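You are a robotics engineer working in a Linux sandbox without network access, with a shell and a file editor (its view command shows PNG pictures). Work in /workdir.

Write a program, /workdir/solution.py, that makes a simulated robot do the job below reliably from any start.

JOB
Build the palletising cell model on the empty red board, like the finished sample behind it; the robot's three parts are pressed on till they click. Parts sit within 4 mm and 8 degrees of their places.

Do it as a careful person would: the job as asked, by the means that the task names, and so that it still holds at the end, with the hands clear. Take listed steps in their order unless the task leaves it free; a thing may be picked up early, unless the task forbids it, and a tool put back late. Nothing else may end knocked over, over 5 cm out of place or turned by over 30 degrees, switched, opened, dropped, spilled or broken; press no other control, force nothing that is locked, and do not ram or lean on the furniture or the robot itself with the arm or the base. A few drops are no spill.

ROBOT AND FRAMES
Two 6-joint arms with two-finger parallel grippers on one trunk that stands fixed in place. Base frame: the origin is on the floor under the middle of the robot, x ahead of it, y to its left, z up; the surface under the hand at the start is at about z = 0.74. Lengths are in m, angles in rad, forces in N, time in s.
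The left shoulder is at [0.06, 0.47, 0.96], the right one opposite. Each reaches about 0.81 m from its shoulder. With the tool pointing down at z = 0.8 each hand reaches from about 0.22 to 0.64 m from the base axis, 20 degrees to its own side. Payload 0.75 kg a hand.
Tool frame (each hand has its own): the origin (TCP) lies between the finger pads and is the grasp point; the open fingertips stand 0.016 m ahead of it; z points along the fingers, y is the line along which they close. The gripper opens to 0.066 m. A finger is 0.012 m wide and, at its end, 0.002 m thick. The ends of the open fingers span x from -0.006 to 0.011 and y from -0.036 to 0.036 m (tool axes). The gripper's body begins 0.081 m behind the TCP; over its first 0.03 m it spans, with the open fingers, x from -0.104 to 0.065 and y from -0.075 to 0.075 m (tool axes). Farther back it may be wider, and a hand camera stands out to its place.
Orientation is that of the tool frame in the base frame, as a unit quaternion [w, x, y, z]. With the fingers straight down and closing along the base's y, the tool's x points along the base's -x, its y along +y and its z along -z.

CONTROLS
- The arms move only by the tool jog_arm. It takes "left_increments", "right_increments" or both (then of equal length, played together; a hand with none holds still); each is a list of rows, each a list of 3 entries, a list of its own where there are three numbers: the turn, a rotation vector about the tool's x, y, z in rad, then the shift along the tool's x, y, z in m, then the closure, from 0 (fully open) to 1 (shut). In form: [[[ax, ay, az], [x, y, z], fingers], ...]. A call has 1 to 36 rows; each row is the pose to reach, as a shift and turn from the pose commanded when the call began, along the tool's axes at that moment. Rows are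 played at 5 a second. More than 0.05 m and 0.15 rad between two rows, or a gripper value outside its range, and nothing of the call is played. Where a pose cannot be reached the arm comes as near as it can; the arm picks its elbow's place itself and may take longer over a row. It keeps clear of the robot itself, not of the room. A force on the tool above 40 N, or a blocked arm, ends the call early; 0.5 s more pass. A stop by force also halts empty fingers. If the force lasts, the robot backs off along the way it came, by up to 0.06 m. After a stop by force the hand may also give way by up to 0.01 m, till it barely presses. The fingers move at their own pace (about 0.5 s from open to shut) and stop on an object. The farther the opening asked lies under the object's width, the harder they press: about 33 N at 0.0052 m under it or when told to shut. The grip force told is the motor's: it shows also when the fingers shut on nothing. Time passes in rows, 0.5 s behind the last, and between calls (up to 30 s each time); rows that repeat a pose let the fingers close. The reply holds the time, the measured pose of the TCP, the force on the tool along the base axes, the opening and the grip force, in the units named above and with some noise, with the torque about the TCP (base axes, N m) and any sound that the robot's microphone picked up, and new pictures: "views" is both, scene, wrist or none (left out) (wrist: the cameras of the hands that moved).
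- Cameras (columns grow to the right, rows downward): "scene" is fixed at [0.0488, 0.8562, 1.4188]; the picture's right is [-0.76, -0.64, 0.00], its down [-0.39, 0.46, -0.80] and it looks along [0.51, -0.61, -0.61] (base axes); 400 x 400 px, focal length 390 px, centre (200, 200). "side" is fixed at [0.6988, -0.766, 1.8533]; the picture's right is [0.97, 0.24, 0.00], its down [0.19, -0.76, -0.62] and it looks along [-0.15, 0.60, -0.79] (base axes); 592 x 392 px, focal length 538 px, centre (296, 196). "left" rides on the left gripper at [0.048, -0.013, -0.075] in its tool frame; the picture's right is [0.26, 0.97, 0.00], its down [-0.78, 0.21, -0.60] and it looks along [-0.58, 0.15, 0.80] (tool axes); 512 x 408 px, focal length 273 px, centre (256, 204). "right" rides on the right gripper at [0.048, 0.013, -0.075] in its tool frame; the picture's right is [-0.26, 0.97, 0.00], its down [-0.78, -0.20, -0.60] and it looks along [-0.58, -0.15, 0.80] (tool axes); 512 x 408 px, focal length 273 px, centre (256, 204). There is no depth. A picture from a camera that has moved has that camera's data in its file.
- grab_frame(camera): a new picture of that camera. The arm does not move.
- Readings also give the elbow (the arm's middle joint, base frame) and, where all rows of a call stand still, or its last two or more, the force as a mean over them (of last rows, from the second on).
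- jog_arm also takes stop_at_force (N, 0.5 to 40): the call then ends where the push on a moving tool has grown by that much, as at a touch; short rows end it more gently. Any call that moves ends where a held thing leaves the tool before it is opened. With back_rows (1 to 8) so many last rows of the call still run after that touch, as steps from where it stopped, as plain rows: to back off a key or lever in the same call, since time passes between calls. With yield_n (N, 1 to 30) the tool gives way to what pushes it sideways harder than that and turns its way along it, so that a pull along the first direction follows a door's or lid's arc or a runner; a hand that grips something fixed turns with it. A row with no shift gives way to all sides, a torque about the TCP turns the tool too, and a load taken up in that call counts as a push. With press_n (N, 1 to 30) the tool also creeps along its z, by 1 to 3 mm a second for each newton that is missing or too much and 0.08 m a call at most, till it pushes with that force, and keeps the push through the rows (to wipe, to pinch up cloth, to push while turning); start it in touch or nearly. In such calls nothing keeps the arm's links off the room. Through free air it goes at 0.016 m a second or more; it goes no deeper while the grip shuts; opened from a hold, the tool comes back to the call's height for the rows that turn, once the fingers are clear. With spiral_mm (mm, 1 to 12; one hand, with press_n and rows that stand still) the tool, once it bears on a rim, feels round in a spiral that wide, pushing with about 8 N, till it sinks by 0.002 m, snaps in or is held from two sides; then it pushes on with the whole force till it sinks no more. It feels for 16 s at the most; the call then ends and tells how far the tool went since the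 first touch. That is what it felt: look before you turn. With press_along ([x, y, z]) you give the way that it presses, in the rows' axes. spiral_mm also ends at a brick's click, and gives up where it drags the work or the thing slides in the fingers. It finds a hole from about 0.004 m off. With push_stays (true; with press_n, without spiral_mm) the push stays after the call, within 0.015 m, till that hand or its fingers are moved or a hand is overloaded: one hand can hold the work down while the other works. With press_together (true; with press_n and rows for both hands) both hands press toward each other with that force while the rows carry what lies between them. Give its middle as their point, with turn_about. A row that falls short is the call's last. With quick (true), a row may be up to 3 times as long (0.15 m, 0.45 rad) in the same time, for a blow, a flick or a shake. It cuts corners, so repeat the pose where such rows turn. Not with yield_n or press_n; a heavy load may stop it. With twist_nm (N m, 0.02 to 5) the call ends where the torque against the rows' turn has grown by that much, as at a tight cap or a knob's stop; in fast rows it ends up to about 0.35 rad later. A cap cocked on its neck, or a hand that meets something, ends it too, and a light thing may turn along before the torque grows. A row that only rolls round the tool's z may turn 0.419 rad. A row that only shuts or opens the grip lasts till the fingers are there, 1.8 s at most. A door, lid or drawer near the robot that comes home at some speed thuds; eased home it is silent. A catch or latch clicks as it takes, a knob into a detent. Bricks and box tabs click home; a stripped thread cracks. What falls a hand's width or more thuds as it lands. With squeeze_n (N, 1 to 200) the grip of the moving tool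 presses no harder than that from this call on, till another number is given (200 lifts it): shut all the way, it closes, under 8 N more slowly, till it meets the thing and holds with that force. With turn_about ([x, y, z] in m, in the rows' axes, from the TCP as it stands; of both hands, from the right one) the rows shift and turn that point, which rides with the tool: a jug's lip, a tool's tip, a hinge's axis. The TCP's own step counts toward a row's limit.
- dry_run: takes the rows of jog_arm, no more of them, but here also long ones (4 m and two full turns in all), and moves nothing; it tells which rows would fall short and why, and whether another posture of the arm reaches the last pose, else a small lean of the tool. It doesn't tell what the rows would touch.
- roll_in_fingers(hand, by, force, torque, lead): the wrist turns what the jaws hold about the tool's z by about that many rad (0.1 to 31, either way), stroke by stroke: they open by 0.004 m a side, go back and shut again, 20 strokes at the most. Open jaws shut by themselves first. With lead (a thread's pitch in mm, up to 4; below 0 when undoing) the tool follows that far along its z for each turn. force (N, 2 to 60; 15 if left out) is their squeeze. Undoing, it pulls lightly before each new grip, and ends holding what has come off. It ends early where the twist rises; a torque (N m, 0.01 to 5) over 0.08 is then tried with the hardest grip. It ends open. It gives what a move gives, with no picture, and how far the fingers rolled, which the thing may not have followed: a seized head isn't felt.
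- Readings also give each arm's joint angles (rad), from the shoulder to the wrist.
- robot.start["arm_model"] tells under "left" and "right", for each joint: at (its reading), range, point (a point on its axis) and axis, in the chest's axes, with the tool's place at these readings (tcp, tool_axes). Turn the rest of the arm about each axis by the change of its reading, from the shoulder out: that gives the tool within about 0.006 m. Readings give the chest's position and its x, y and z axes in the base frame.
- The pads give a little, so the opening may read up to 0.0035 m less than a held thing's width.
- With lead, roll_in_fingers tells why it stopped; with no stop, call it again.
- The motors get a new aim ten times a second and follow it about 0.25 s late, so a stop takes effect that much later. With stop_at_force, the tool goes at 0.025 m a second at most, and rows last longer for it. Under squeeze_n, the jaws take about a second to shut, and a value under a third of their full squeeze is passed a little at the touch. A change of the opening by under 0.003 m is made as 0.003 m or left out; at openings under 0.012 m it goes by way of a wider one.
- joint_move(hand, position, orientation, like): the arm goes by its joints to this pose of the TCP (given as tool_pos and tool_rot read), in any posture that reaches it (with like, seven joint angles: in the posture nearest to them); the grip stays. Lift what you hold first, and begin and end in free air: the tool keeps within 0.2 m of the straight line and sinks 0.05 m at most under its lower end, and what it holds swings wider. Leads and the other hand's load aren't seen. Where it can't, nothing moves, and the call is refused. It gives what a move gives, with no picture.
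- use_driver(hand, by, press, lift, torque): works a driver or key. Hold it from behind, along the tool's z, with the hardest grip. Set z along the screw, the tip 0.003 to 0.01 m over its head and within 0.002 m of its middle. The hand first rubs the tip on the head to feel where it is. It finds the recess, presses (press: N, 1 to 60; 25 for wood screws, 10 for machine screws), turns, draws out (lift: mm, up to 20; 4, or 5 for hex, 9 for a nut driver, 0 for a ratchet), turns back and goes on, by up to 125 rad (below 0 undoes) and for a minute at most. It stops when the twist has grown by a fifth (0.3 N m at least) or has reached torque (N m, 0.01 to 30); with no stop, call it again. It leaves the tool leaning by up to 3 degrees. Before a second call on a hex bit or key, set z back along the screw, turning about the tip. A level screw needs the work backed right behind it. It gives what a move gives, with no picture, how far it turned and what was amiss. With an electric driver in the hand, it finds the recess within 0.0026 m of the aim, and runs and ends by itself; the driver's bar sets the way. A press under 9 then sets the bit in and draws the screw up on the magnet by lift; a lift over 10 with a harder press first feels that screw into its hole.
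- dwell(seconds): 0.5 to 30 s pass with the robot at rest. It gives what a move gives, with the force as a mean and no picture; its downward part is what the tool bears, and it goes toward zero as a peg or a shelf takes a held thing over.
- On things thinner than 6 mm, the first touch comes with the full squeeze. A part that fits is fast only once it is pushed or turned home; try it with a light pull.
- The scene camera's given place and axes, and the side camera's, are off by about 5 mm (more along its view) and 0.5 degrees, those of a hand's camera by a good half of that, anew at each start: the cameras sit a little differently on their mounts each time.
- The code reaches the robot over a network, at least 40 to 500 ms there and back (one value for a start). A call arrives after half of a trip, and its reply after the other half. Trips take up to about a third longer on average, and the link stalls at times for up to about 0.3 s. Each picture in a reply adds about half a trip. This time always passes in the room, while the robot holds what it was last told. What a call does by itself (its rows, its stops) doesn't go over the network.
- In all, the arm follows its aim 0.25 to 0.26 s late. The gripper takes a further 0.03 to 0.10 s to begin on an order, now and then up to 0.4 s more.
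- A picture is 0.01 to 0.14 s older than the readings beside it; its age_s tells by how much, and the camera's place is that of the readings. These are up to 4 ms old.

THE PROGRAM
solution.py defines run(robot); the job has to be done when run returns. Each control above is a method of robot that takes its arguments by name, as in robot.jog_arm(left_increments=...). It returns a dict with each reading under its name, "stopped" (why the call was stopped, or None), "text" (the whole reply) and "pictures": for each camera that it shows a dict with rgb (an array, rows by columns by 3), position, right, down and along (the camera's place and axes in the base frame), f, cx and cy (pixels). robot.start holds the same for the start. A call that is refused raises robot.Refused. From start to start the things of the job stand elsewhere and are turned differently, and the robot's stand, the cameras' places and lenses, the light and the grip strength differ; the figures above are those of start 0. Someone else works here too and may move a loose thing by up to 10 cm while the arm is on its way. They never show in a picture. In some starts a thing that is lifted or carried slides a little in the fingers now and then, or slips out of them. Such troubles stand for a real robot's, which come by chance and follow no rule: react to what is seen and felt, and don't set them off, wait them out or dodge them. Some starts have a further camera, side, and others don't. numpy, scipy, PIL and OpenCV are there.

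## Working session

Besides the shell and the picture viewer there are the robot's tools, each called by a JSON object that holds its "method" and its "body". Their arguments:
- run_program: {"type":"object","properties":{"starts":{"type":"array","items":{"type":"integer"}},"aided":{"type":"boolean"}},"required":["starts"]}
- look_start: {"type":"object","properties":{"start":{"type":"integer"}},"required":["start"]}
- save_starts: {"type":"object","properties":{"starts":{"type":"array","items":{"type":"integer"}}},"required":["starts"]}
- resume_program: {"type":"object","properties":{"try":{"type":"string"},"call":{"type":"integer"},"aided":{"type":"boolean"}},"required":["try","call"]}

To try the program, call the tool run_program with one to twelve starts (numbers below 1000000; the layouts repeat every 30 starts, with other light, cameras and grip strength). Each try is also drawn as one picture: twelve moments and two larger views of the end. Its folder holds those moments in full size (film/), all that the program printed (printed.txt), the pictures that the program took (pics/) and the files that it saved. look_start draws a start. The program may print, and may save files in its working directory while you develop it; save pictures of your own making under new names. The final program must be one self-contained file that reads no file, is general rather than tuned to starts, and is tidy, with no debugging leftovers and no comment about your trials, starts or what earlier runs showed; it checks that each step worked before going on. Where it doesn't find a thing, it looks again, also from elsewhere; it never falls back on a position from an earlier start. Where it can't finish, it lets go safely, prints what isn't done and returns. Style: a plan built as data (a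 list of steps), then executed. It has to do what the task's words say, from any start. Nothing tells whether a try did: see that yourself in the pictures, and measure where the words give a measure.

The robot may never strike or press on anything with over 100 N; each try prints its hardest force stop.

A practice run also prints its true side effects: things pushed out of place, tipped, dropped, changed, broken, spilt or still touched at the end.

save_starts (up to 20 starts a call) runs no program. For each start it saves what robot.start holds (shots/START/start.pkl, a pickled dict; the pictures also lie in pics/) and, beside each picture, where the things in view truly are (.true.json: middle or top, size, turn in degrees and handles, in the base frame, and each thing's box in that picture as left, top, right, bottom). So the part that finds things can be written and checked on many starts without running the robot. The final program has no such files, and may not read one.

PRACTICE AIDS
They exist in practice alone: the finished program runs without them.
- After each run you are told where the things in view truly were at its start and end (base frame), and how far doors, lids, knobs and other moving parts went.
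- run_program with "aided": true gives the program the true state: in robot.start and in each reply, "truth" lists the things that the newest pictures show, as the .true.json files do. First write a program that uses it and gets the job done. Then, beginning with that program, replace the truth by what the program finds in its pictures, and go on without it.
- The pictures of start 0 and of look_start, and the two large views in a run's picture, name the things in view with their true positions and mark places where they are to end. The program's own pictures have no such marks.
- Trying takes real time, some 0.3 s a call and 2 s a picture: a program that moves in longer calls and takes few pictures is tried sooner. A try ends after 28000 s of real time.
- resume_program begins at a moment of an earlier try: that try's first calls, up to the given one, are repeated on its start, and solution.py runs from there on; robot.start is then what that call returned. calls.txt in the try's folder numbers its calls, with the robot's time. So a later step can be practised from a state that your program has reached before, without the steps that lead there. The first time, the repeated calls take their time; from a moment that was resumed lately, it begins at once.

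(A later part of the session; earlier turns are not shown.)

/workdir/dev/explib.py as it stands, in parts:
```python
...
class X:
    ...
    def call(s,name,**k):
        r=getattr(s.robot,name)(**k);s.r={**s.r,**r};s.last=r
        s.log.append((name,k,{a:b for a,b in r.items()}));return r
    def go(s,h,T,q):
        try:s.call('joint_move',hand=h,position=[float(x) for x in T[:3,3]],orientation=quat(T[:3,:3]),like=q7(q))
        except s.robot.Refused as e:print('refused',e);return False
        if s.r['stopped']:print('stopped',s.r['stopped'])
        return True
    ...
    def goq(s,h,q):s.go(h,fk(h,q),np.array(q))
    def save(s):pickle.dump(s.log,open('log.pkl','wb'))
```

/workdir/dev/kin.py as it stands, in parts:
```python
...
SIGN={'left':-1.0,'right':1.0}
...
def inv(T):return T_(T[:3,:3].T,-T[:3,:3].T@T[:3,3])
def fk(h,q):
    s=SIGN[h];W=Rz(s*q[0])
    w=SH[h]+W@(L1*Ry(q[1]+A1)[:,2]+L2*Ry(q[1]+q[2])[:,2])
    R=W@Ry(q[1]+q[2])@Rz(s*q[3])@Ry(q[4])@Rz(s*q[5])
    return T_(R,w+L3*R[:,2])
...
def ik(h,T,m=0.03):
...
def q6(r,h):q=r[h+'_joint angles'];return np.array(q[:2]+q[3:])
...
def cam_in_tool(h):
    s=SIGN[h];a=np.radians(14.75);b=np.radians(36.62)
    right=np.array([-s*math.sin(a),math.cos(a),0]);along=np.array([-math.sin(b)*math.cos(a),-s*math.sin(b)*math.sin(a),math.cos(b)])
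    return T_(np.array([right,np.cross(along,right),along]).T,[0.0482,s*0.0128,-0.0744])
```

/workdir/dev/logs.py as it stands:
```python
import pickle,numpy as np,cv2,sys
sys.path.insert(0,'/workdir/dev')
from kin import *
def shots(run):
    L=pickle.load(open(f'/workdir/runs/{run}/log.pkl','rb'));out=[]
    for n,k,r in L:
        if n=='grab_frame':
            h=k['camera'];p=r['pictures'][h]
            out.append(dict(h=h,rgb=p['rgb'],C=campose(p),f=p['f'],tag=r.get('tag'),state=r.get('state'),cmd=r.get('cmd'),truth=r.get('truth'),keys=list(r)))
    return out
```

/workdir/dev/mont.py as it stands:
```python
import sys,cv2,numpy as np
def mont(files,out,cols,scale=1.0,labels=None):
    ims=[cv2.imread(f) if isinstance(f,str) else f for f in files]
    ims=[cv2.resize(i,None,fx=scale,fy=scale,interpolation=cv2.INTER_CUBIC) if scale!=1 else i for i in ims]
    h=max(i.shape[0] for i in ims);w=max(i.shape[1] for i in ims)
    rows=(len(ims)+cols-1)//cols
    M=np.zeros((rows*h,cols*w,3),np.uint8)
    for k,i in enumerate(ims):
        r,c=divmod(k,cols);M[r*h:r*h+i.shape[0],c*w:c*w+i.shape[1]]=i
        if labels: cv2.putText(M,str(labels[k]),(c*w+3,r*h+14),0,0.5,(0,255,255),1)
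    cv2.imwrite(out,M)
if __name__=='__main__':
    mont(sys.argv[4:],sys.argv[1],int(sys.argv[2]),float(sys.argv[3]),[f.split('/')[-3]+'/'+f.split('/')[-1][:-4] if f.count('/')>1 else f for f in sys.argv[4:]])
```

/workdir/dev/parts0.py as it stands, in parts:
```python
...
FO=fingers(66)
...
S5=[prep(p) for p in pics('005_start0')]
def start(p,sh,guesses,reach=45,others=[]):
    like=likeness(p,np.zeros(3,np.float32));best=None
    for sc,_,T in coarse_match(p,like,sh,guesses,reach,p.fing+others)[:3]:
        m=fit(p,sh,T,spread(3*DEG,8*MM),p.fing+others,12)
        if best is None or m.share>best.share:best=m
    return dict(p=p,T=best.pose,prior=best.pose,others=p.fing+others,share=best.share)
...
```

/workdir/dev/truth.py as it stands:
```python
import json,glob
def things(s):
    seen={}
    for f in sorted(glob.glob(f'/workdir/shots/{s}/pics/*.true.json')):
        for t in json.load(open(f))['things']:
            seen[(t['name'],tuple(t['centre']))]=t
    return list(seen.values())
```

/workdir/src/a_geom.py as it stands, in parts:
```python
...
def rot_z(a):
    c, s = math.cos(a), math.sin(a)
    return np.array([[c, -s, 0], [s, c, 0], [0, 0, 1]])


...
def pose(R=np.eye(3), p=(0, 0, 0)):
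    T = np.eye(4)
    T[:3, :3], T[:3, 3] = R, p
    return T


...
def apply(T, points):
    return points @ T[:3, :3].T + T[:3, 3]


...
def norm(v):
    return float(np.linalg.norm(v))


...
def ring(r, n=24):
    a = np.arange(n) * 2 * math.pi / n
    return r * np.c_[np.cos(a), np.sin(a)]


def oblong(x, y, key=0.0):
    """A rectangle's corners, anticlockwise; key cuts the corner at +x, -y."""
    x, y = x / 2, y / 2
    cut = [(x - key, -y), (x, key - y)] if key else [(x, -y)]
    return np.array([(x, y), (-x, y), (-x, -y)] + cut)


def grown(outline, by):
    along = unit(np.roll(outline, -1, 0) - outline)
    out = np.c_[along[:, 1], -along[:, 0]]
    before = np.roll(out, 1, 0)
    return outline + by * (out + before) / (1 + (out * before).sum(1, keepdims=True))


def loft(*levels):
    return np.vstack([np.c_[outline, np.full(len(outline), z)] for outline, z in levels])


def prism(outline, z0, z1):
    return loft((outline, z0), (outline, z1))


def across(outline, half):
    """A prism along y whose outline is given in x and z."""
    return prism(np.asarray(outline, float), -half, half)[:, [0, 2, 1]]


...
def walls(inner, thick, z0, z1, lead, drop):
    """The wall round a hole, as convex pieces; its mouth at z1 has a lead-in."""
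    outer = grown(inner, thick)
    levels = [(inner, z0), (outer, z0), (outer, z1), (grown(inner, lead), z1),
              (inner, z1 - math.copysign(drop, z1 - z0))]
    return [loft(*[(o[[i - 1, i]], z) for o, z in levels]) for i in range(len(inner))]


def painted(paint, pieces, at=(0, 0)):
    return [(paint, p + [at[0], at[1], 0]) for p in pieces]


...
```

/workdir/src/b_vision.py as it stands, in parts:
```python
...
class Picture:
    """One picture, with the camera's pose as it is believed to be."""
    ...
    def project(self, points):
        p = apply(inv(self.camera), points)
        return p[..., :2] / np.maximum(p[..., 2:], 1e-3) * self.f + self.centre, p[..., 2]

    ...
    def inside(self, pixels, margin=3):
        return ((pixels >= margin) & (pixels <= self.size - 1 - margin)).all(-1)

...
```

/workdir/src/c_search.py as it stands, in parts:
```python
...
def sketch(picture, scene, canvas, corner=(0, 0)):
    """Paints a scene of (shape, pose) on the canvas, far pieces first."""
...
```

View /workdir/view/a.png

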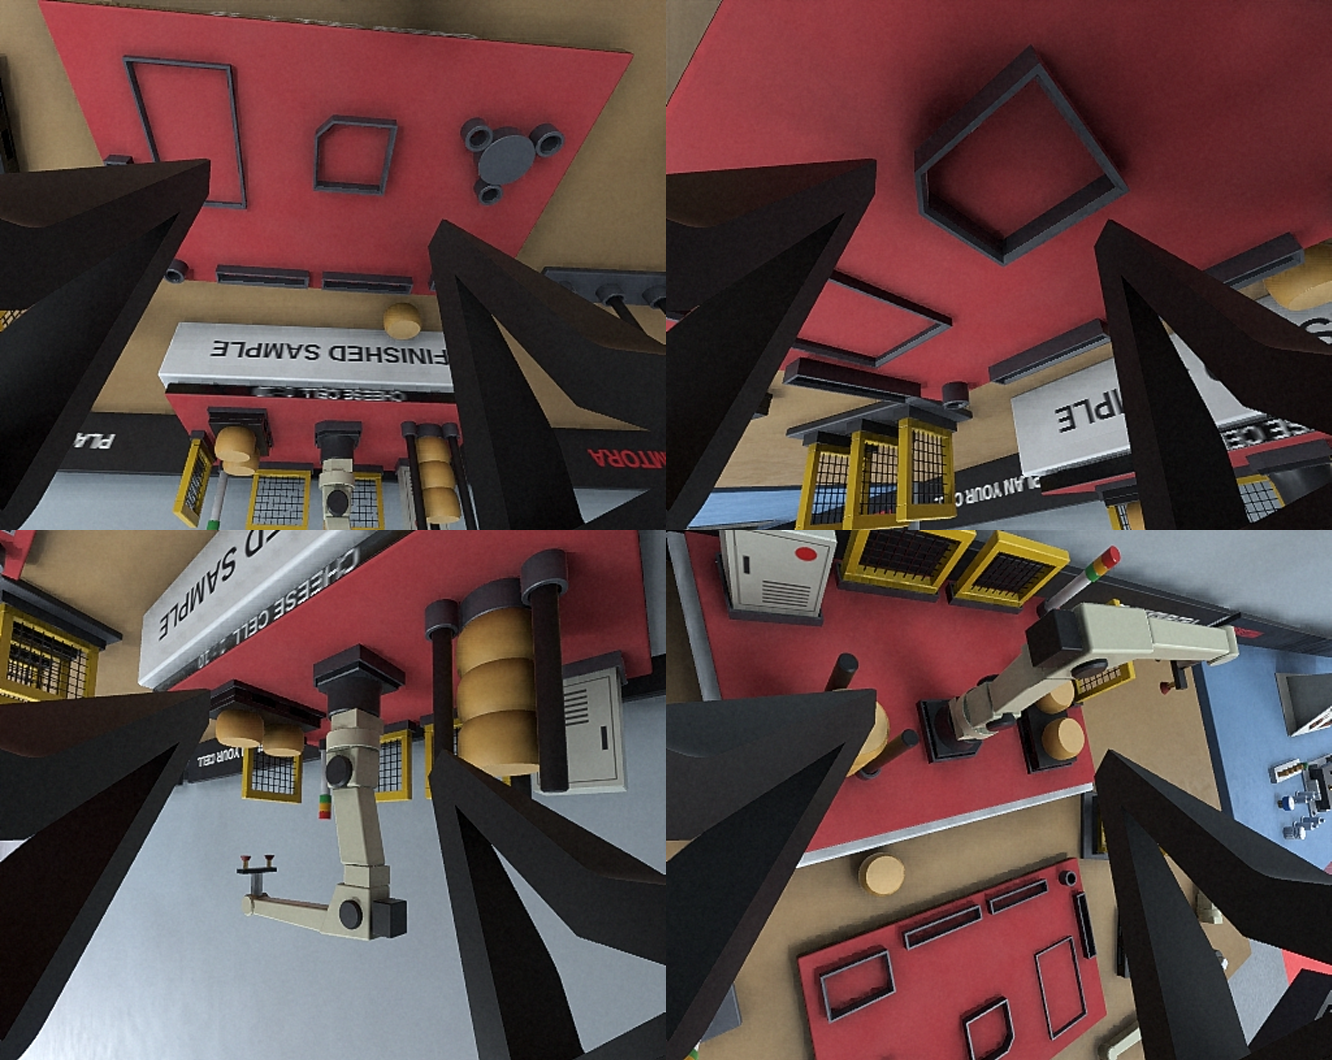

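```bash
cd /workdir; export OMP_NUM_THREADS=1 OPENBLAS_NUM_THREADS=1; cat dev/ortho.py; cat > /tmp/a.py <<'E'
import sys;sys.path.insert(0,'/workdir/dev')
from core import *
ims=[]
for s in range(30):
    st=pickle.load(open(f'shots/{s}/start.pkl','rb'))
    p=Picture(st['pictures']['side'])
    xs=np.arange(1.05,0.15,-0.0035);ys=np.arange(0.75,-0.7,-0.0035)
    P=np.stack(list(np.meshgrid(xs,ys,indexing='ij'))+[np.full((len(xs),len(ys)),.75)],-1)
    px=p.project(P)[0];im=cv2.remap(p.rgb,px[...,0].astype(np.float32),px[...,1].astype(np.float32),1)
    ims.append((255*(im[...,::-1]/255)**.8).astype(np.uint8))
mont(ims[:15],'view/a.png',4,1,labels=range(15));mont(ims[15:],'view/b.png',4,1,labels=range(15,30))
E
python /tmp/a.py
```

```text
from logs import *
def ortho(s,C,Tobj,z,xr,yr,res=0.00025,grid=0.01):
    xs=np.arange(xr[0],xr[1],res);ys=np.arange(yr[1],yr[0],-res)
    X,Y=np.meshgrid(xs,ys);P=np.stack([X,Y,np.full_like(X,z),np.ones_like(X)],-1)@(inv(C)@Tobj).T
    h,w=s['rgb'].shape[:2]
    u=(P[...,0]/P[...,2]*s['f']+w/2-.5).astype(np.float32);v=(P[...,1]/P[...,2]*s['f']+h/2-.5).astype(np.float32)
    im=cv2.remap(s['rgb'][...,::-1].copy(),u,v,cv2.INTER_CUBIC);im=(255*(im/255.)**.7).astype(np.uint8)
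    o=im.copy()
    for x in np.arange(np.ceil(xr[0]/grid),xr[1]/grid):
        c=int(round((x*grid-xr[0])/res));cv2.line(o,(c,0),(c,len(ys)),(255,255,0),1);cv2.putText(im,f'{x*grid*1000:.0f}',(c+1,10),0,.35,(255,255,255),1)
    for y in np.arange(np.ceil(yr[0]/grid),yr[1]/grid):
        c=int(round((yr[1]-y*grid)/res));cv2.line(o,(0,c),(len(xs),c),(255,255,0),1);cv2.putText(im,f'{y*grid*1000:.0f}',(0,c-1),0,.35,(255,255,255),1)
    return cv2.addWeighted(im,.75,o,.25,0)
```

View /workdir/view/a.png

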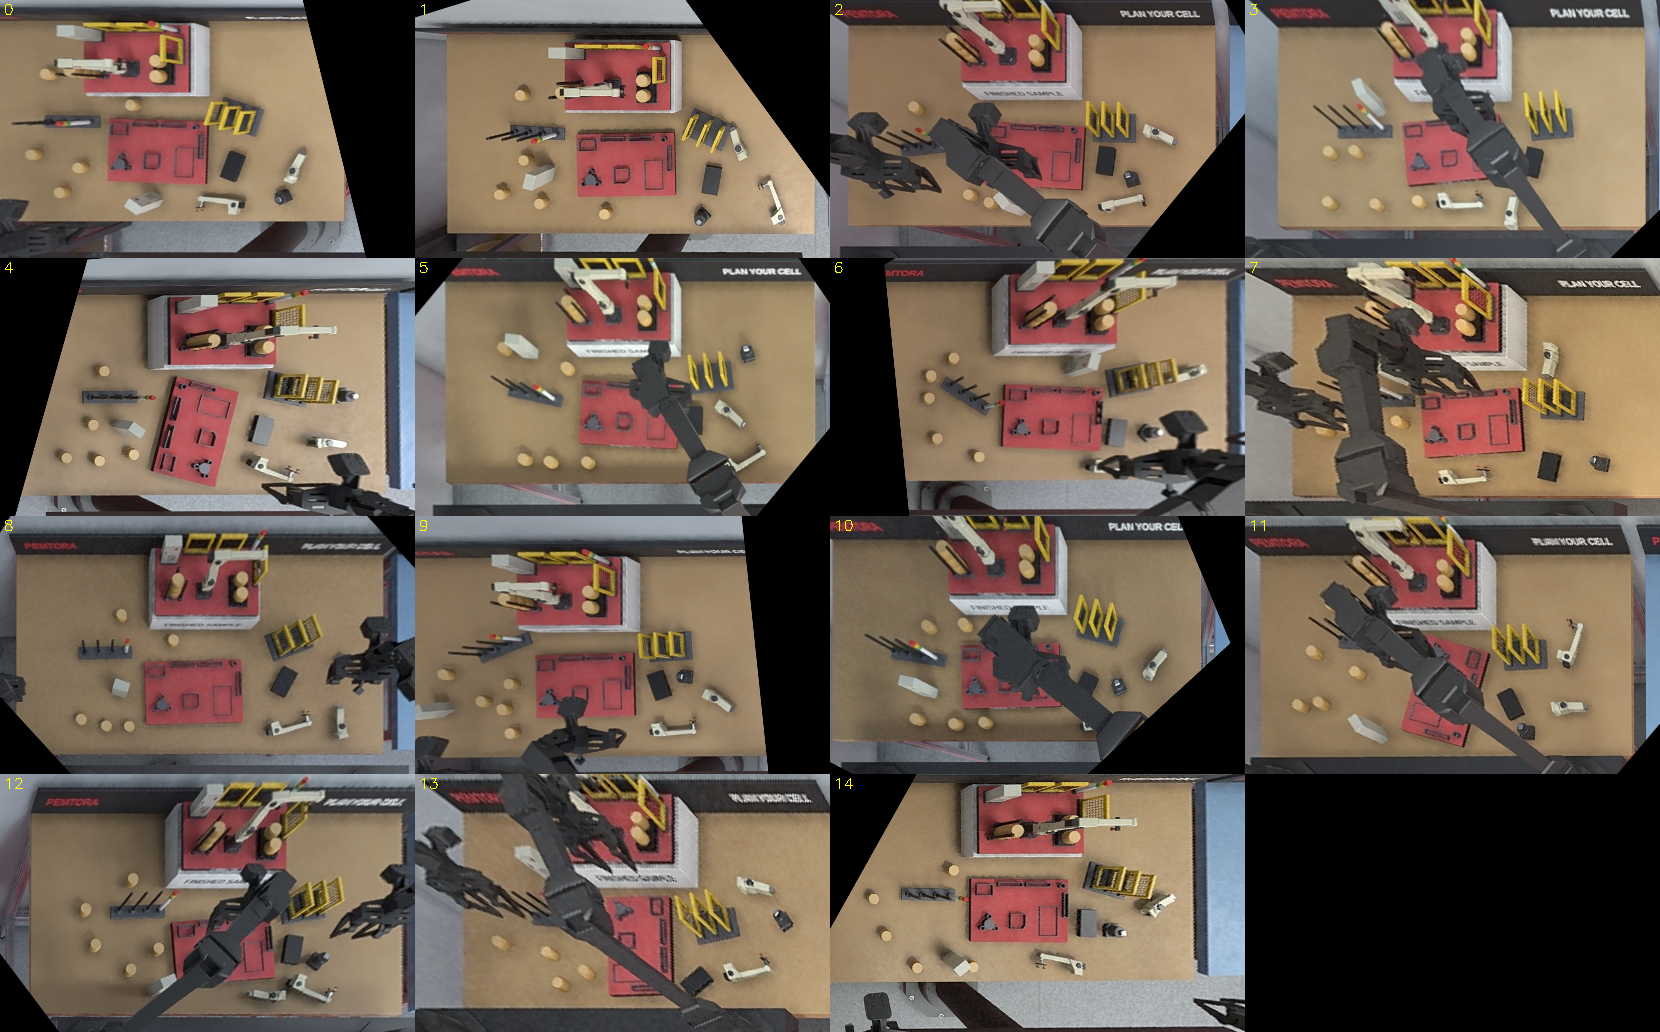

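View /workdir/view/b.png

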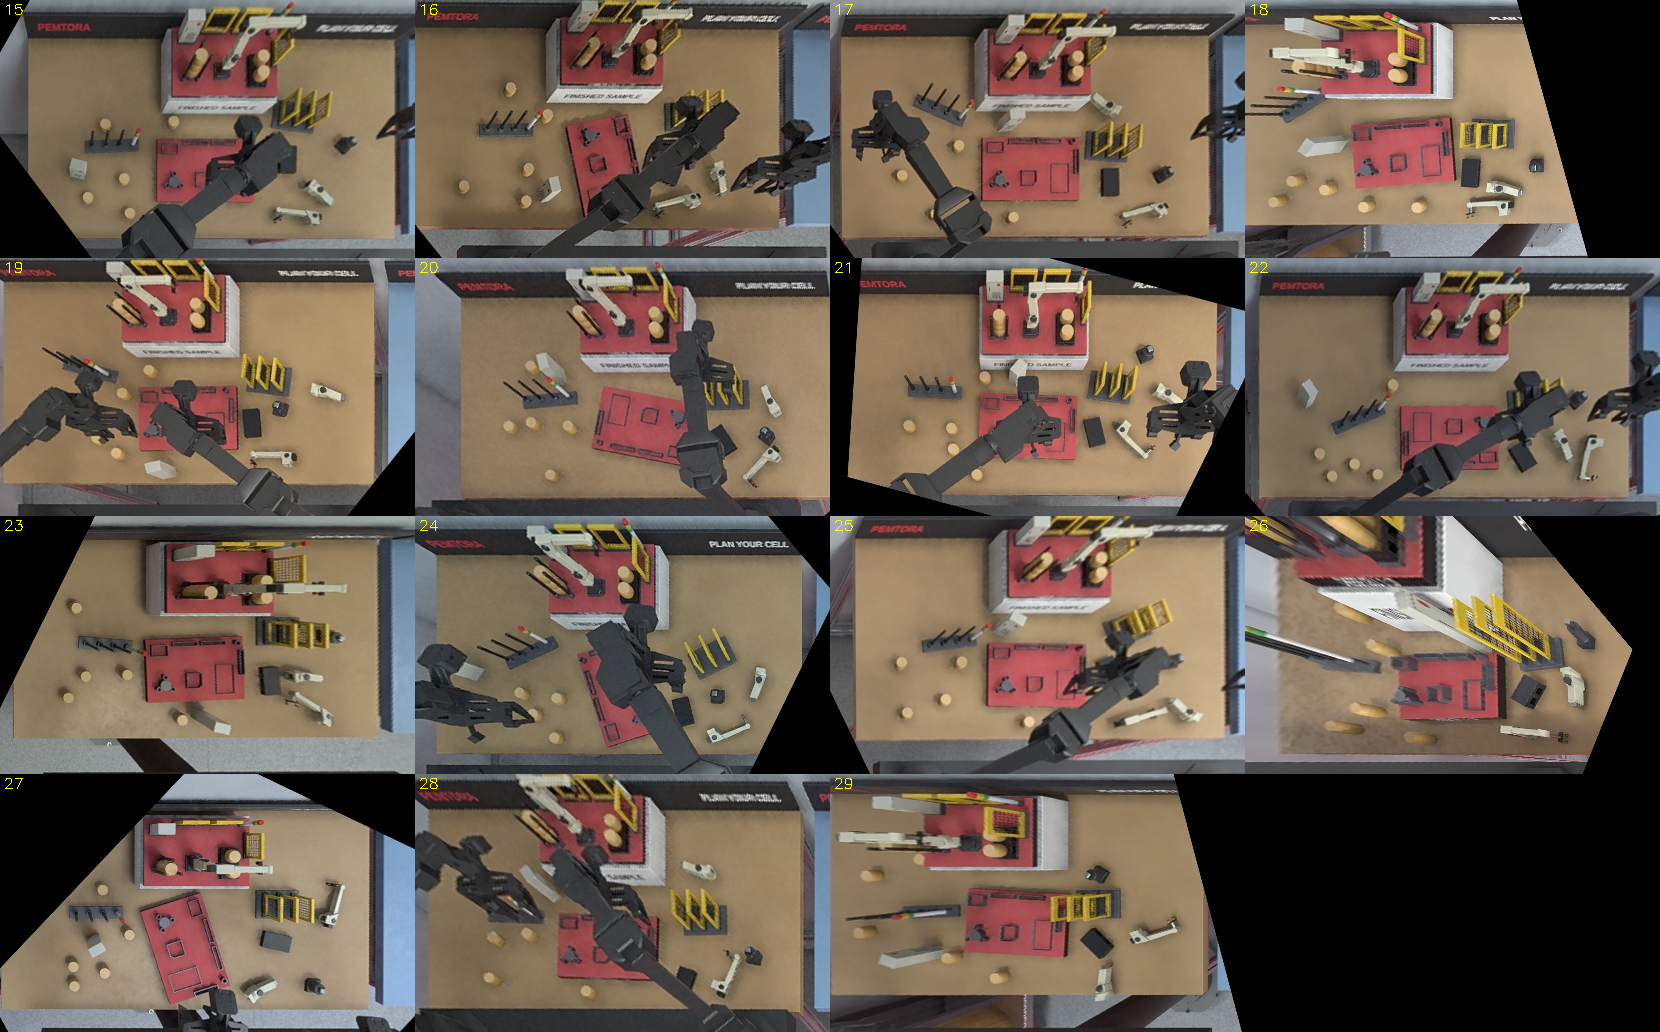

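```bash
cd /workdir; export OMP_NUM_THREADS=1 OPENBLAS_NUM_THREADS=1; cat dev/ana_band.py; cat dev/fit_sample.py | head -40; python - <<'E'
import sys;sys.path.insert(0,'dev')
from truth import things
import pickle,numpy as np
for s in range(0,30,3):
    t=things(s);st=pickle.load(open(f'shots/{s}/start.pkl','rb'))
    print(s,sorted({(x['name'][-6:],x['centre'][2]) for x in t}),st['chest position'],st['left_tool_pos'],st['right_tool_pos'])
print(things(0)[0]);print({k:v for k,v in st['pictures']['left'].items() if k!='rgb'});print(st.keys())
E
```

```text
from core import *
import kin
def grav(h,q):
    # torque about each joint of unit masses at elbow, wrist, and 0.1 along the tool
    s=kin.SIGN[h];W=kin.Rz(s*q[0]);e=kin.L1*W@kin.Ry(q[1]+kin.A1)[:,2];F=W@kin.Ry(q[1]+q[2]);w=e+kin.L2*F[:,2];R4=F@kin.Rz(s*q[3]);R=R4@kin.Ry(q[4])@kin.Rz(s*q[5])
    ax=[s*Z,W[:,1],W[:,1],s*F[:,2],R4[:,1],s*R[:,2]];o=[0*e,0*e,e,w,w,w];out=np.zeros((6,4))
    for j in range(6):
        for k,(p,first) in enumerate(((e,2),(w,3),(w+.1*R[:,2],6),(w+.1*R[:,2]-.05*R[:,0],6))):
            if j<first:out[j,k]=np.cross(p-o[j],-Z)@ax[j]
    return out
if __name__=='__main__':
  D={'left':[],'right':[]}
  for run in('005','006','007','009','010'):
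    L=pickle.load(open(f'/workdir/runs/{run}_start0/log.pkl','rb'));prev={}
    for n,k,r in L:
        if n=='joint_move':
            h=k['hand'];qc=np.array(k['like'][:2]+k['like'][3:]);q=kin.q6(r,h)
            if h in prev and not r['stopped']:D[h].append((qc,q,qc-prev[h],r[h+'_contact_force']))
            prev[h]=q
  for h in D:
    print(h,len(D[h]));G=np.array([grav(h,d[1]) for d in D[h]]);E=np.array([d[1]-d[0] for d in D[h]])*1000;M=np.array([d[2] for d in D[h]])
    for j in range(6):
        ok=np.abs(M[:,j])>.08;g=G[ok,j];tau=g@[.6,.6,.8,.25]*9.8;dr=np.sign(M[ok,j]);A=np.c_[np.ones(ok.sum()),tau,dr,dr*np.abs(tau)]
        c=np.linalg.lstsq(A,E[ok,j],rcond=None)[0];print(j,ok.sum(),c,'rms',(E[ok,j]-A@c).std().round(2),'tau',tau.min().round(1),tau.max().round(1))
from parts0 import *
from fit_board import board
PB,TB=pickle.load(open('board2.pkl','rb'))
PB.update(mx=-115,my=-45,bx=-12,by=-35,px=98,py=-35,cx=-128,cy=72,f1=-40,f2=58,fy=92,f3x=154,f3y=22,kx=138,ky=90,L=338.8,W=218.6,z=12,dr=18,dh=14.7,mr=27.2,si=5.5,so=8.5,sh=14.1,ki=6.5,ko=9.5,kh=14,bi=46.9,pa=56.8,pb=96.8,ca=51,cb=33,fa=78.9,fb=9.8)
PF,TF=pickle.load(open('fore.pkl','rb'))
PF=pickle.load(open('fore2.pkl','rb'))
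Pb=dict(w=46,k=9,h=12.4,r0=20.6,r1=18.8,h1=35,p=16,pk=4.3,top=46.8)
PU=dict(si=17,sk=4.3,st=7,sh=12.2,sl=1,sd=2.9,r=19.1,z1=24.4,a0=28.5,b0=26.4,a1=24,z2=51,a2=23,b2=19.6,x2=0,a3=23,x3=-9.5,z3=100.8,dr=11,dz=40.2,dy=16.6,p=14.4,pk=4.5,top=113,e=.3)
PW=dict(r0=17.6,r1=19.2,r2=20.1,r3=20.5,h=24)
def at(x,y,z,a=0,s=1):return pose(rot_z(a*DEG)*s,(x,y,z))
def sample(P):
    g=type('g',(),P);b=type('b',(),PB);z=b.z
    out=board(PB)+moved(base(Pb),at(b.bx,b.by,z+g.zb))+moved(upper(PU),at(b.bx,b.by,z+g.zu,0,g.su/100))+moved(fore(PF),at(b.bx+g.xf,b.by,z+g.zf,0,g.sf/100)@pose(rot_y(g.tf*DEG)))
    out+=moved(pallet(dict(a=56,b=96,z0=3,z1=11,h=g.ph,c=27.8,y0=8,y1=32,y2=47.8)),at(b.px,b.py,z))
    out+=moved(wheel(PW),at(b.px+g.x1,b.py+g.y1,z+g.zw))+moved(wheel(PW),at(b.px+g.x2,b.py+g.y2,z+g.zw))
    for i in range(3):out+=moved(wheel(PW),at(b.mx,b.my,z+g.zm+i*g.dm))
    for a in(90,210,330):out+=moved(post(dict(pr=5,ph=100)),at(b.mx+b.mr*math.cos(a*DEG),b.my+b.mr*math.sin(a*DEG),z+g.zp))
    out+=moved(beacon(dict(sr=6,lr=7.5,l0=70,l1=80,l2=90,ph=100)),at(b.kx,b.ky,z+g.zk))
    out+=moved(cabinet(dict(a=50,b=32,h=86,r=5.6,x=11.4,z=72,hx=-20,hw=3.5,h0=42,h1=58)),at(b.cx,b.cy,z+g.zc))
    F=fence(dict(w=39,wi=32,t=4.5,h=82,z0=g.f0,z1=g.f1))
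    for T in(at(b.f1,b.fy,z+g.ze),at(b.f2,b.fy,z+g.ze),at(b.f3x,b.f3y,z+g.ze,90)):out+=moved(F,T)
    out+=painted('white',[box(-g.pa,g.pa,-g.pb,g.pb,-g.pz,0)])
    return out
P=dict(tf=0,zb=0,zu=36.5,su=100,xf=-9.5,zf=139,sf=100,ph=16,x1=0,y1=23,x2=0,y2=-23,zw=16,zm=15,dm=24,zp=0,zk=0,zc=0,ze=0,f0=15,f1=73,pa=180,pb=120,pz=55)
sh=Shape(sample(P));V=[]
for i in range(26,31):
    p=S5[i];like=likeness(p,np.zeros(3,np.float32));best=None
    T=TF[-1]@inv(at((PB['bx']-9.5)*MM,PB['by']*MM,.1475));T=pose(rot_z(-92*DEG),T[:3,3])
    for d in(-.015,0,.015):
        V1=start(p,sh,[shifted(T,Z*d)],50)
        m=fit(p,sh,V1['T'],spread(3*DEG,10*MM),p.fing,24)
        if best is None or m.share>best.share:best=m
    V.append(dict(p=p,T=best.pose,prior=best.pose,others=p.fing,share=best.share))
P=bundle(sample,P,[],V,(8,6,4,3,2,2),prior=4)
print([v['T'][:3,3]*1000 for v in V])
mont([draw(v['p'],[(Shape(sample(P)),v['T'])],v['others'],1.5) for v in V],'/workdir/view/a.png',3)
0 [(' board', 0.755), (' fence', 0.789), (' wheel', 0.752), ('abinet', 0.783), ('beacon', 0.798), ('e post', 0.798), ('pallet', 0.748), ('t base', 0.763)] [0.0001, -0.0, 0.9599] [0.3574, 0.218, 1.0009] [0.2769, -0.0859, 1.0823]
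3 [(' board', 0.755), (' fence', 0.789), (' wheel', 0.752), ('abinet', 0.783), ('beacon', 0.798), ('e post', 0.798), ('pallet', 0.748), ('t base', 0.763)] [-0.0001, 0.0, 0.96] [0.3533, 0.6818, 0.9678] [0.3875, -0.2294, 0.9975]
6 [(' board', 0.755), (' fence', 0.789), (' wheel', 0.752), ('abinet', 0.783), ('beacon', 0.798), ('e post', 0.798), ('pallet', 0.748), ('t base', 0.763)] [0.0001, -0.0, 0.96] [0.352, 0.0413, 1.0159] [0.4145, -0.3162, 0.9908]
9 [(' board', 0.755), (' fence', 0.789), (' wheel', 0.752), ('abinet', 0.783), ('beacon', 0.798), ('e post', 0.798), ('pallet', 0.748), ('t base', 0.763)] [0.0, -0.0001, 0.96] [0.2644, 0.1199, 1.0784] [0.3382, -0.1042, 0.9762]
12 [(' board', 0.755), (' fence', 0.789), (' wheel', 0.752), ('abinet', 0.783), ('beacon', 0.798), ('e post', 0.798), ('pallet', 0.748), ('t base', 0.763)] [-0.0, 0.0001, 0.96] [0.3933, 0.1399, 0.9538] [0.3696, -0.1957, 0.9865]
15 [(' board', 0.755), (' fence', 0.789), (' wheel', 0.752), ('abinet', 0.783), ('beacon', 0.798), ('e post', 0.798), ('pallet', 0.748), ('t base', 0.763)] [0.0001, 0.0001, 0.9601] [0.3423, 0.0891, 0.9737] [0.4624, -0.3521, 0.9994]
18 [(' board', 0.755), (' fence', 0.789), (' wheel', 0.752), ('abinet', 0.783), ('beacon', 0.798), ('e post', 0.798), ('pallet', 0.748), ('t base', 0.763)] [-0.0, 0.0002, 0.96] [0.3583, 0.2156, 0.9985] [0.3208, -0.1504, 1.0531]
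21 [(' board', 0.755), (' fence', 0.789), (' wheel', 0.752), ('abinet', 0.783), ('beacon', 0.798), ('e post', 0.798), ('pallet', 0.748), ('t base', 0.763)] [0.0001, -0.0001, 0.9601] [0.3402, 0.1002, 1.0182] [0.3415, -0.2416, 1.0713]
24 [(' board', 0.755), (' fence', 0.789), (' wheel', 0.752), ('abinet', 0.783), ('beacon', 0.798), ('e post', 0.798), ('pallet', 0.748), ('t base', 0.763)] [-0.0, -0.0001, 0.96] [0.2793, 0.0787, 1.0786] [0.3546, -0.2731, 1.0634]
27 [(' board', 0.755), (' fence', 0.789), (' wheel', 0.752), ('abinet', 0.783), ('beacon', 0.798), ('e post', 0.798), ('pallet', 0.748), ('t base', 0.763)] [-0.0, 0.0001, 0.9601] [0.3755, 0.1846, 0.9899] [0.3289, -0.1318, 1.0131]
{'name': 'model board', 'centre': [0.518, 0.193, 0.755], 'size': [0.34, 0.22, 0.03], 'yaw': -92.0, 'tilt': 0, 'foot_top_z': [0.74, 0.77], 'box': [260, 113, 369, 222]}
{'position': array([0.3277, 0.1708, 1.0647]), 'right': array([-0.2557,  0.9666,  0.0104]), 'down': array([0.7808, 0.2002, 0.5919]), 'along': array([ 0.5701,  0.1595, -0.806 ]), 'f': 272.7, 'cx': 256.0, 'cy': 204.0, 'age_s': 0.032}
dict_keys(['stopped', 'text', 'time_s', 'left_tool_pos', 'left_tool_rot', 'left_contact_force', 'left_moment', 'left_width', 'left_gripper_force', 'left_joint angles', 'left_elbow', 'right_tool_pos', 'right_tool_rot', 'right_contact_force', 'right_moment', 'right_width', 'right_gripper_force', 'right_joint angles', 'right_elbow', 'chest position', 'chest axes', 'pictures', 'arm_model'])
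```

```bash
cd /workdir; export OMP_NUM_THREADS=1 OPENBLAS_NUM_THREADS=1; cat > src/d_models.py <<'E'


# ---------------------------------------------------------------- what the things look like (mm)

def at(x=0.0, y=0.0, z=0.0, yaw=0.0):
    return pose(rot_z(yaw * DEG), np.array([x, y, z]) * MM)


def moved(pieces, T):
    return [(paint, apply(T, corners * MM) / MM) for paint, corners in pieces]


def peg(side, key, z0, z1):
    square = oblong(side, side, key)
    return loft((square, z0), (square, z1 - 0.8), (grown(square, -0.8), z1))


WHEEL = painted("cheese", [loft(*[(ring(r), z) for r, z in (
    (17.7, 0), (19.2, 3), (20.1, 7), (20.5, 12), (20.1, 17), (19.2, 21), (17.7, 24))])])
POST = painted("black", [prism(ring(5, 16), 0, 100)])
BEACON = painted("white", [prism(ring(6.1, 16), 0, 70)]) + [
    (paint, prism(ring(7.5, 16), z, z + 10)) for paint, z in (("green", 70), ("amber", 80), ("red", 90))]
PALLET = painted("black", [prism(oblong(56, 96), 0, 3), prism(oblong(56, 96), 11, 15.6)] + [
    box(-27.9, 27.9, y0, y1, 3, 11) for y0, y1 in ((-47.9, -32), (-8, 8), (32, 47.9))])
FENCE = painted("yellow", [box(-39, -32.2, -4.5, 4.5, 0, 82), box(32.2, 39, -4.5, 4.5, 0, 82),
                           box(-32.2, 32.2, -4.5, 4.5, 0, 15.7), box(-32.2, 32.2, -4.5, 4.5, 72.5, 82)])
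MESH = painted("unknown", [box(-32.2, 32.2, -0.5, 0.5, 15.7, 72.5)])
CABINET = (painted("grey", [prism(oblong(50, 32), 0, 86)])
           + painted("red", [across(ring(5.6, 12) + [11.4, 72], 0.1) - [0, 16.05, 0]])
           + painted("black", [box(-20, -16.5, -16.15, -15.95, 42, 58)]))
BASE = (painted("black", [prism(oblong(46, 46, 9), 0, 12.4), loft((ring(20.6), 12.4), (ring(18.8), 35))])
        + painted("steel", [peg(16, 4.3, 35, 46.8)]))
UPPER_ARM = (
    painted("cream", walls(oblong(17, 17, 4.3), 7, 12.2, 0, 1, 2.9) + [
        prism(ring(19.1), 12.2, 24.4), loft((oblong(28.5, 26.4), 24.4), (oblong(24, 26.4), 51)),
        loft((oblong(23, 19.6), 51), (oblong(23, 19.6) - [9.7, 0], 100.8))])
    + painted("black", [across(ring(11, 20) + [0, 40.2], 16.6)])
    + painted("steel", [peg(14.4, 4.5, 100.8, 113)], (-9.7, 0)))
FOREARM = (
    painted("cream", walls(oblong(15.3, 15.3, 4.5), 5.3, 12.8, 0, 1.1, 2.9) + [
        across([(-13.8, 12.8), (13.4, 12.8), (29.3, 47.4), (-13.6, 43.5)], 11.1),
        across([(20, 31.4), (120, 36.2), (120, 48.2), (30, 47.6)], 7.2),
        across(ring(8.9, 16) + [120, 41.6], 8.9), prism(ring(5.5, 12) + [120, 0], 34, 41.6)])
    + painted("black", [across(ring(8.9, 20) + [0, 30.3], 14.4), box(-27.6, -10, -9, 9, 20.6, 39.8),
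                        box(115.2, 124.8, -17.9, 17.9, 10.8, 14.8)])
    + painted("steel", [prism(ring(4.9, 12), 14.8, 34)], (120, 0))
    + [piece for y in (-12.7, 12.7) for piece in
       painted("red", [loft((ring(5.2, 12), 0), (ring(2, 12), 4.6))], (120, y))
       + painted("amber", [prism(ring(1.8, 8), 4.6, 10.8)], (120, y))])

DECK = 12.0
MAGAZINE, PALLET_SEAT, BASE_SEAT, CABINET_SEAT, BEACON_SEAT = (-115, -45), (98, -35), (-12, -35), (-128, 72), (138, 90)
POST_SEATS = [np.add(MAGAZINE, 27.2 * rot_z(a * DEG)[:2, 0]) for a in (90, 210, 330)]
FENCE_SEATS = [(-40, 92, 0), (58, 92, 0), (154, 22, 90)]
FENCE_SLOT = painted("slate", walls(oblong(78.9, 9.8), 2.9, 0, 10.1, 1.3, 2.7))
BOARD = (
    painted("black", [prism(oblong(338.8, 218.6), 0, DECK - 0.2)])
    + painted("red", [prism(oblong(338.8, 218.6), DECK - 0.2, DECK)])
    + moved(painted("slate", [prism(ring(18), 0, 14.8)], MAGAZINE)
            + painted("slate", walls(ring(6.5, 12), 3, 0, 14, 0.9, 1.5), BEACON_SEAT)
            + painted("slate", walls(oblong(46.9, 46.9, 9.3), 2.9, 0, 10.1, 1.3, 2.2), BASE_SEAT)
            + painted("slate", walls(oblong(56.8, 96.8), 3, 0, 5, 1.4, 2.1), PALLET_SEAT)
            + painted("slate", walls(oblong(51, 33), 2.85, 0, 10.2, 1.2, 2), CABINET_SEAT)
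            + [p for seat in POST_SEATS for p in painted("slate", walls(ring(5.5, 12), 3, 0, 14.1, 0.9, 1.5), seat)]
            + [p for x, y, yaw in FENCE_SEATS for p in moved(FENCE_SLOT, at(x, y, 0, yaw))], at(z=DECK)))

RACK_DECK = 8.0
FENCE_RACK_SLOTS = [at(0, y, RACK_DECK) for y in (-50, 0, 50)]
FENCE_RACK = painted("slate", [prism(oblong(99.5, 149.5), 0, RACK_DECK)]) + [
    p for slot in FENCE_RACK_SLOTS for p in moved(FENCE_SLOT, slot)]
ROD_RACK_SLOTS = [at(x, 0, RACK_DECK) for x in (-72, -24, 24, 72)]
ROD_RACK = painted("slate", [prism(oblong(189, 43), 0, RACK_DECK)]) + [
    p for slot in ROD_RACK_SLOTS for p in moved(painted("slate", walls(ring(6.9, 12), 2.3, 0, 14, 1, 1.7)), slot)]
PLINTH_HEIGHT = 60.0
PLINTH = painted("white", [prism(oblong(360, 240), -PLINTH_HEIGHT, 0)])


def finger_pieces(opening):
    blade = np.array([(x, y, 15.55) for x in (8.76, -1.18) for y in (-0.1, 1.56)]
                     + [(-27.3, 7, -58.5), (-27.3, 24, -58.5), (20.9, 5.2, -43.5), (20.9, 26.5, -43.5)])
    root = np.vstack([across(ring(11.5, 12) + [17.4, -51.8], 9) + [0, 16, 0], box(-27, 18, 9, 26, -70, -69)])
    return [("finger", (piece + [0, opening / MM / 2, 0]) * [1, side, 1]) for side in (1, -1) for piece in (blade, root)]


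HAND_BODY = painted("finger", [box(-28, 28, -76, 76, -122, -69), box(-105, -28, -24, 24, -135, -78),
                               box(28, 66, -30, 30, -125, -82), box(-40, 40, -40, 40, -215, -122)])
E
cat > /tmp/a.py <<'E'
import sys;sys.path.insert(0,'/workdir/dev')
from core import *
import kin
from parts0 import S,S5,FO
# coverage of survey postures
xs,ys=np.meshgrid(np.arange(.24,.96,.02),np.arange(-.62,.72,.02));P=np.c_[xs.ravel(),ys.ravel(),np.full(xs.size,.75)]
w=np.where(P[:,0]<.8,1,.3)
p=S5[0];p.camera=kin.cam_in_tool('left');masks={}
for h in('left','right'):
    p.camera=kin.cam_in_tool(h);masks[h]=cv2.dilate(sketch(p,[(FO,np.eye(4))],np.zeros((408,512),np.uint8)),np.ones((25,25)))==0
def quality(h,q):
    T=kin.fk(h,q);p.camera=T@kin.cam_in_tool(h);px,d=p.project(P);ok=p.inside(px,15)&(d>0);i=np.clip(px,0,p.size-1).astype(int)
    r=P-p.camera[:3,3];n=np.linalg.norm(r,axis=1);return ok*masks[h][i[:,1],i[:,0]]*np.clip(.42/n,0,1)**2*(-r[:,2]/n)
rng=np.random.default_rng(0);C=[]
while len(C)<3000:
    q=np.array([rng.uniform(-.3,1.1),rng.uniform(-.6,.8),rng.uniform(.6,2),0,rng.uniform(1,2.1),rng.uniform(-1.2,1.2)]).round(1);T=kin.fk('left',q)
    if T[2,3]<1.04 or T[1,3]<.02 or T[0,3]>.62 or T[0,3]<.25:continue
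    C.append((q,quality('left',q),quality('right',q)))
def val(sel):
    Q=np.sort(np.array([x for i in sel for x in C[i][1:]]),0);return (np.sqrt(Q[-1])+.5*np.sqrt(Q[-2]))@w/w.sum(),Q
for n in(3,4):
    sel=list(range(n))
    for it in range(3):
        for k in range(n):sel[k]=max(range(len(C)),key=lambda i:val(sel[:k]+[i]+sel[k+1:])[0])
    v,Q=val(sel);print(n,v,(Q[-1][w==1]>.25).mean(),(Q[-2][w==1]>.2).mean())
    for i in sel:print(C[i][0].tolist(),kin.fk('left',C[i][0])[:3,3],kin.fk('left',C[i][0])[:3,2])
E
python /tmp/a.py
```

```text
3 1.0677773262009795 0.9456289978678039 0.664179104477612
[0.6, 0.3, 1.1, 0.0, 1.8, -1.0] [0.41 0.23 1.08] [-0.05  0.03 -1.  ]
[0.2, 0.5, 0.8, 0.0, 2.1, -0.6] [0.49 0.38 1.08] [-0.25  0.05 -0.97]
[-0.1, 0.2, 1.3, 0.0, 2.0, -0.3] [0.41 0.5  1.08] [-0.35 -0.04 -0.94]
4 1.1663971882608648 0.9797441364605544 0.7691897654584222
[0.9, 0.5, 0.9, 0.0, 2.0, -0.5] [0.33 0.12 1.05] [-0.16  0.2  -0.97]
[-0.1, 0.2, 1.3, 0.0, 2.0, -0.3] [0.41 0.5  1.08] [-0.35 -0.04 -0.94]
[0.2, 0.3, 1.2, 0.0, 1.9, -0.2] [0.45 0.39 1.06] [-0.25  0.05 -0.97]
[0.5, 0.5, 0.9, 0.0, 1.6, -0.9] [0.52 0.22 1.05] [ 0.12 -0.07 -0.99]
```

```bash
cd /workdir; cat > dev/exp6.py <<'E'
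SURVEY=[[0.9,0.5,0.9,0,2.0,-0.5],[0.5,0.5,0.9,0,1.6,-0.9],[0.2,0.3,1.2,0,1.9,-0.2],[-0.1,0.2,1.3,0,2.0,-0.3]]
PARK=[0,-0.3,1.7,0,1.6,0]
def snap(x,h,tag):
    x.call('dwell',seconds=0.5);x.call('grab_frame',camera=h);x.log[-1][2]['tag']=tag;x.log[-1][2]['state']={k:v for k,v in x.r.items() if k not in('pictures','text','truth')}
def run(robot):
    import time;t0=time.time()
    x=X(robot);x.log.append(('start',{},robot.start))
    for h in SIGN:
        q=q6(x.r,h);T=fk(h,q);T[2,3]=1.1;x.go(h,T,q);x.goq(h,PARK)
    for h in SIGN:
        for q in SURVEY[::-1]:x.goq(h,q);snap(x,h,'survey')
        B=[t for t in robot.start.get('truth',[]) if t['name']=='model board']
        if B:
            c=np.array(B[0]['centre']);rng=np.random.default_rng(1);n=0
            pts=np.array([[0,.036,.016,1],[0,-.036,.016,1],[-.104,.05,-.081,1],[-.104,-.05,-.081,1],[.065,.075,-.081,1],[.065,-.075,-.081,1],[0,0,-.2,1]])
            for _ in range(400000):
                q=rng.uniform([.2,0,.3,-1.3,.3,-3],[1.4,1.2,2.2,1.3,2,3]);T=fk(h,q);P=pts@T.T
                if P[:,2].min()<.88 or T[2,3]>1.0 or P[:,0].max()>.66 or T[0,3]<.25 or T[2,2]>-.6 or SIGN[h]*T[1,3]<-.15:continue
                v=inv(T@cam_in_tool(h))@np.r_[c,1]
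                if not(0<v[2]<.4 and abs(v[0]/v[2])<.5 and -.6<v[1]/v[2]<0):continue
                U=fk(h,q6(x.r,h));U[2,3]=1.06;u=ik(h,U)
                q0=q6(x.r,h);q0[1]-=.25;x.goq(h,q0);q1=q.copy();q1[1]-=.25;x.goq(h,q1);x.goq(h,q);snap(x,h,'cal');n+=1
                if n>=14:break
            q0=q6(x.r,h);q0[1]-=.3;x.goq(h,q0)
        x.goq(h,PARK)
    x.save();print('t',t0%10000,time.time()%10000)
E
cat dev/kin.py dev/explib.py dev/exp6.py > solution.py
```

```text
(no output)
```

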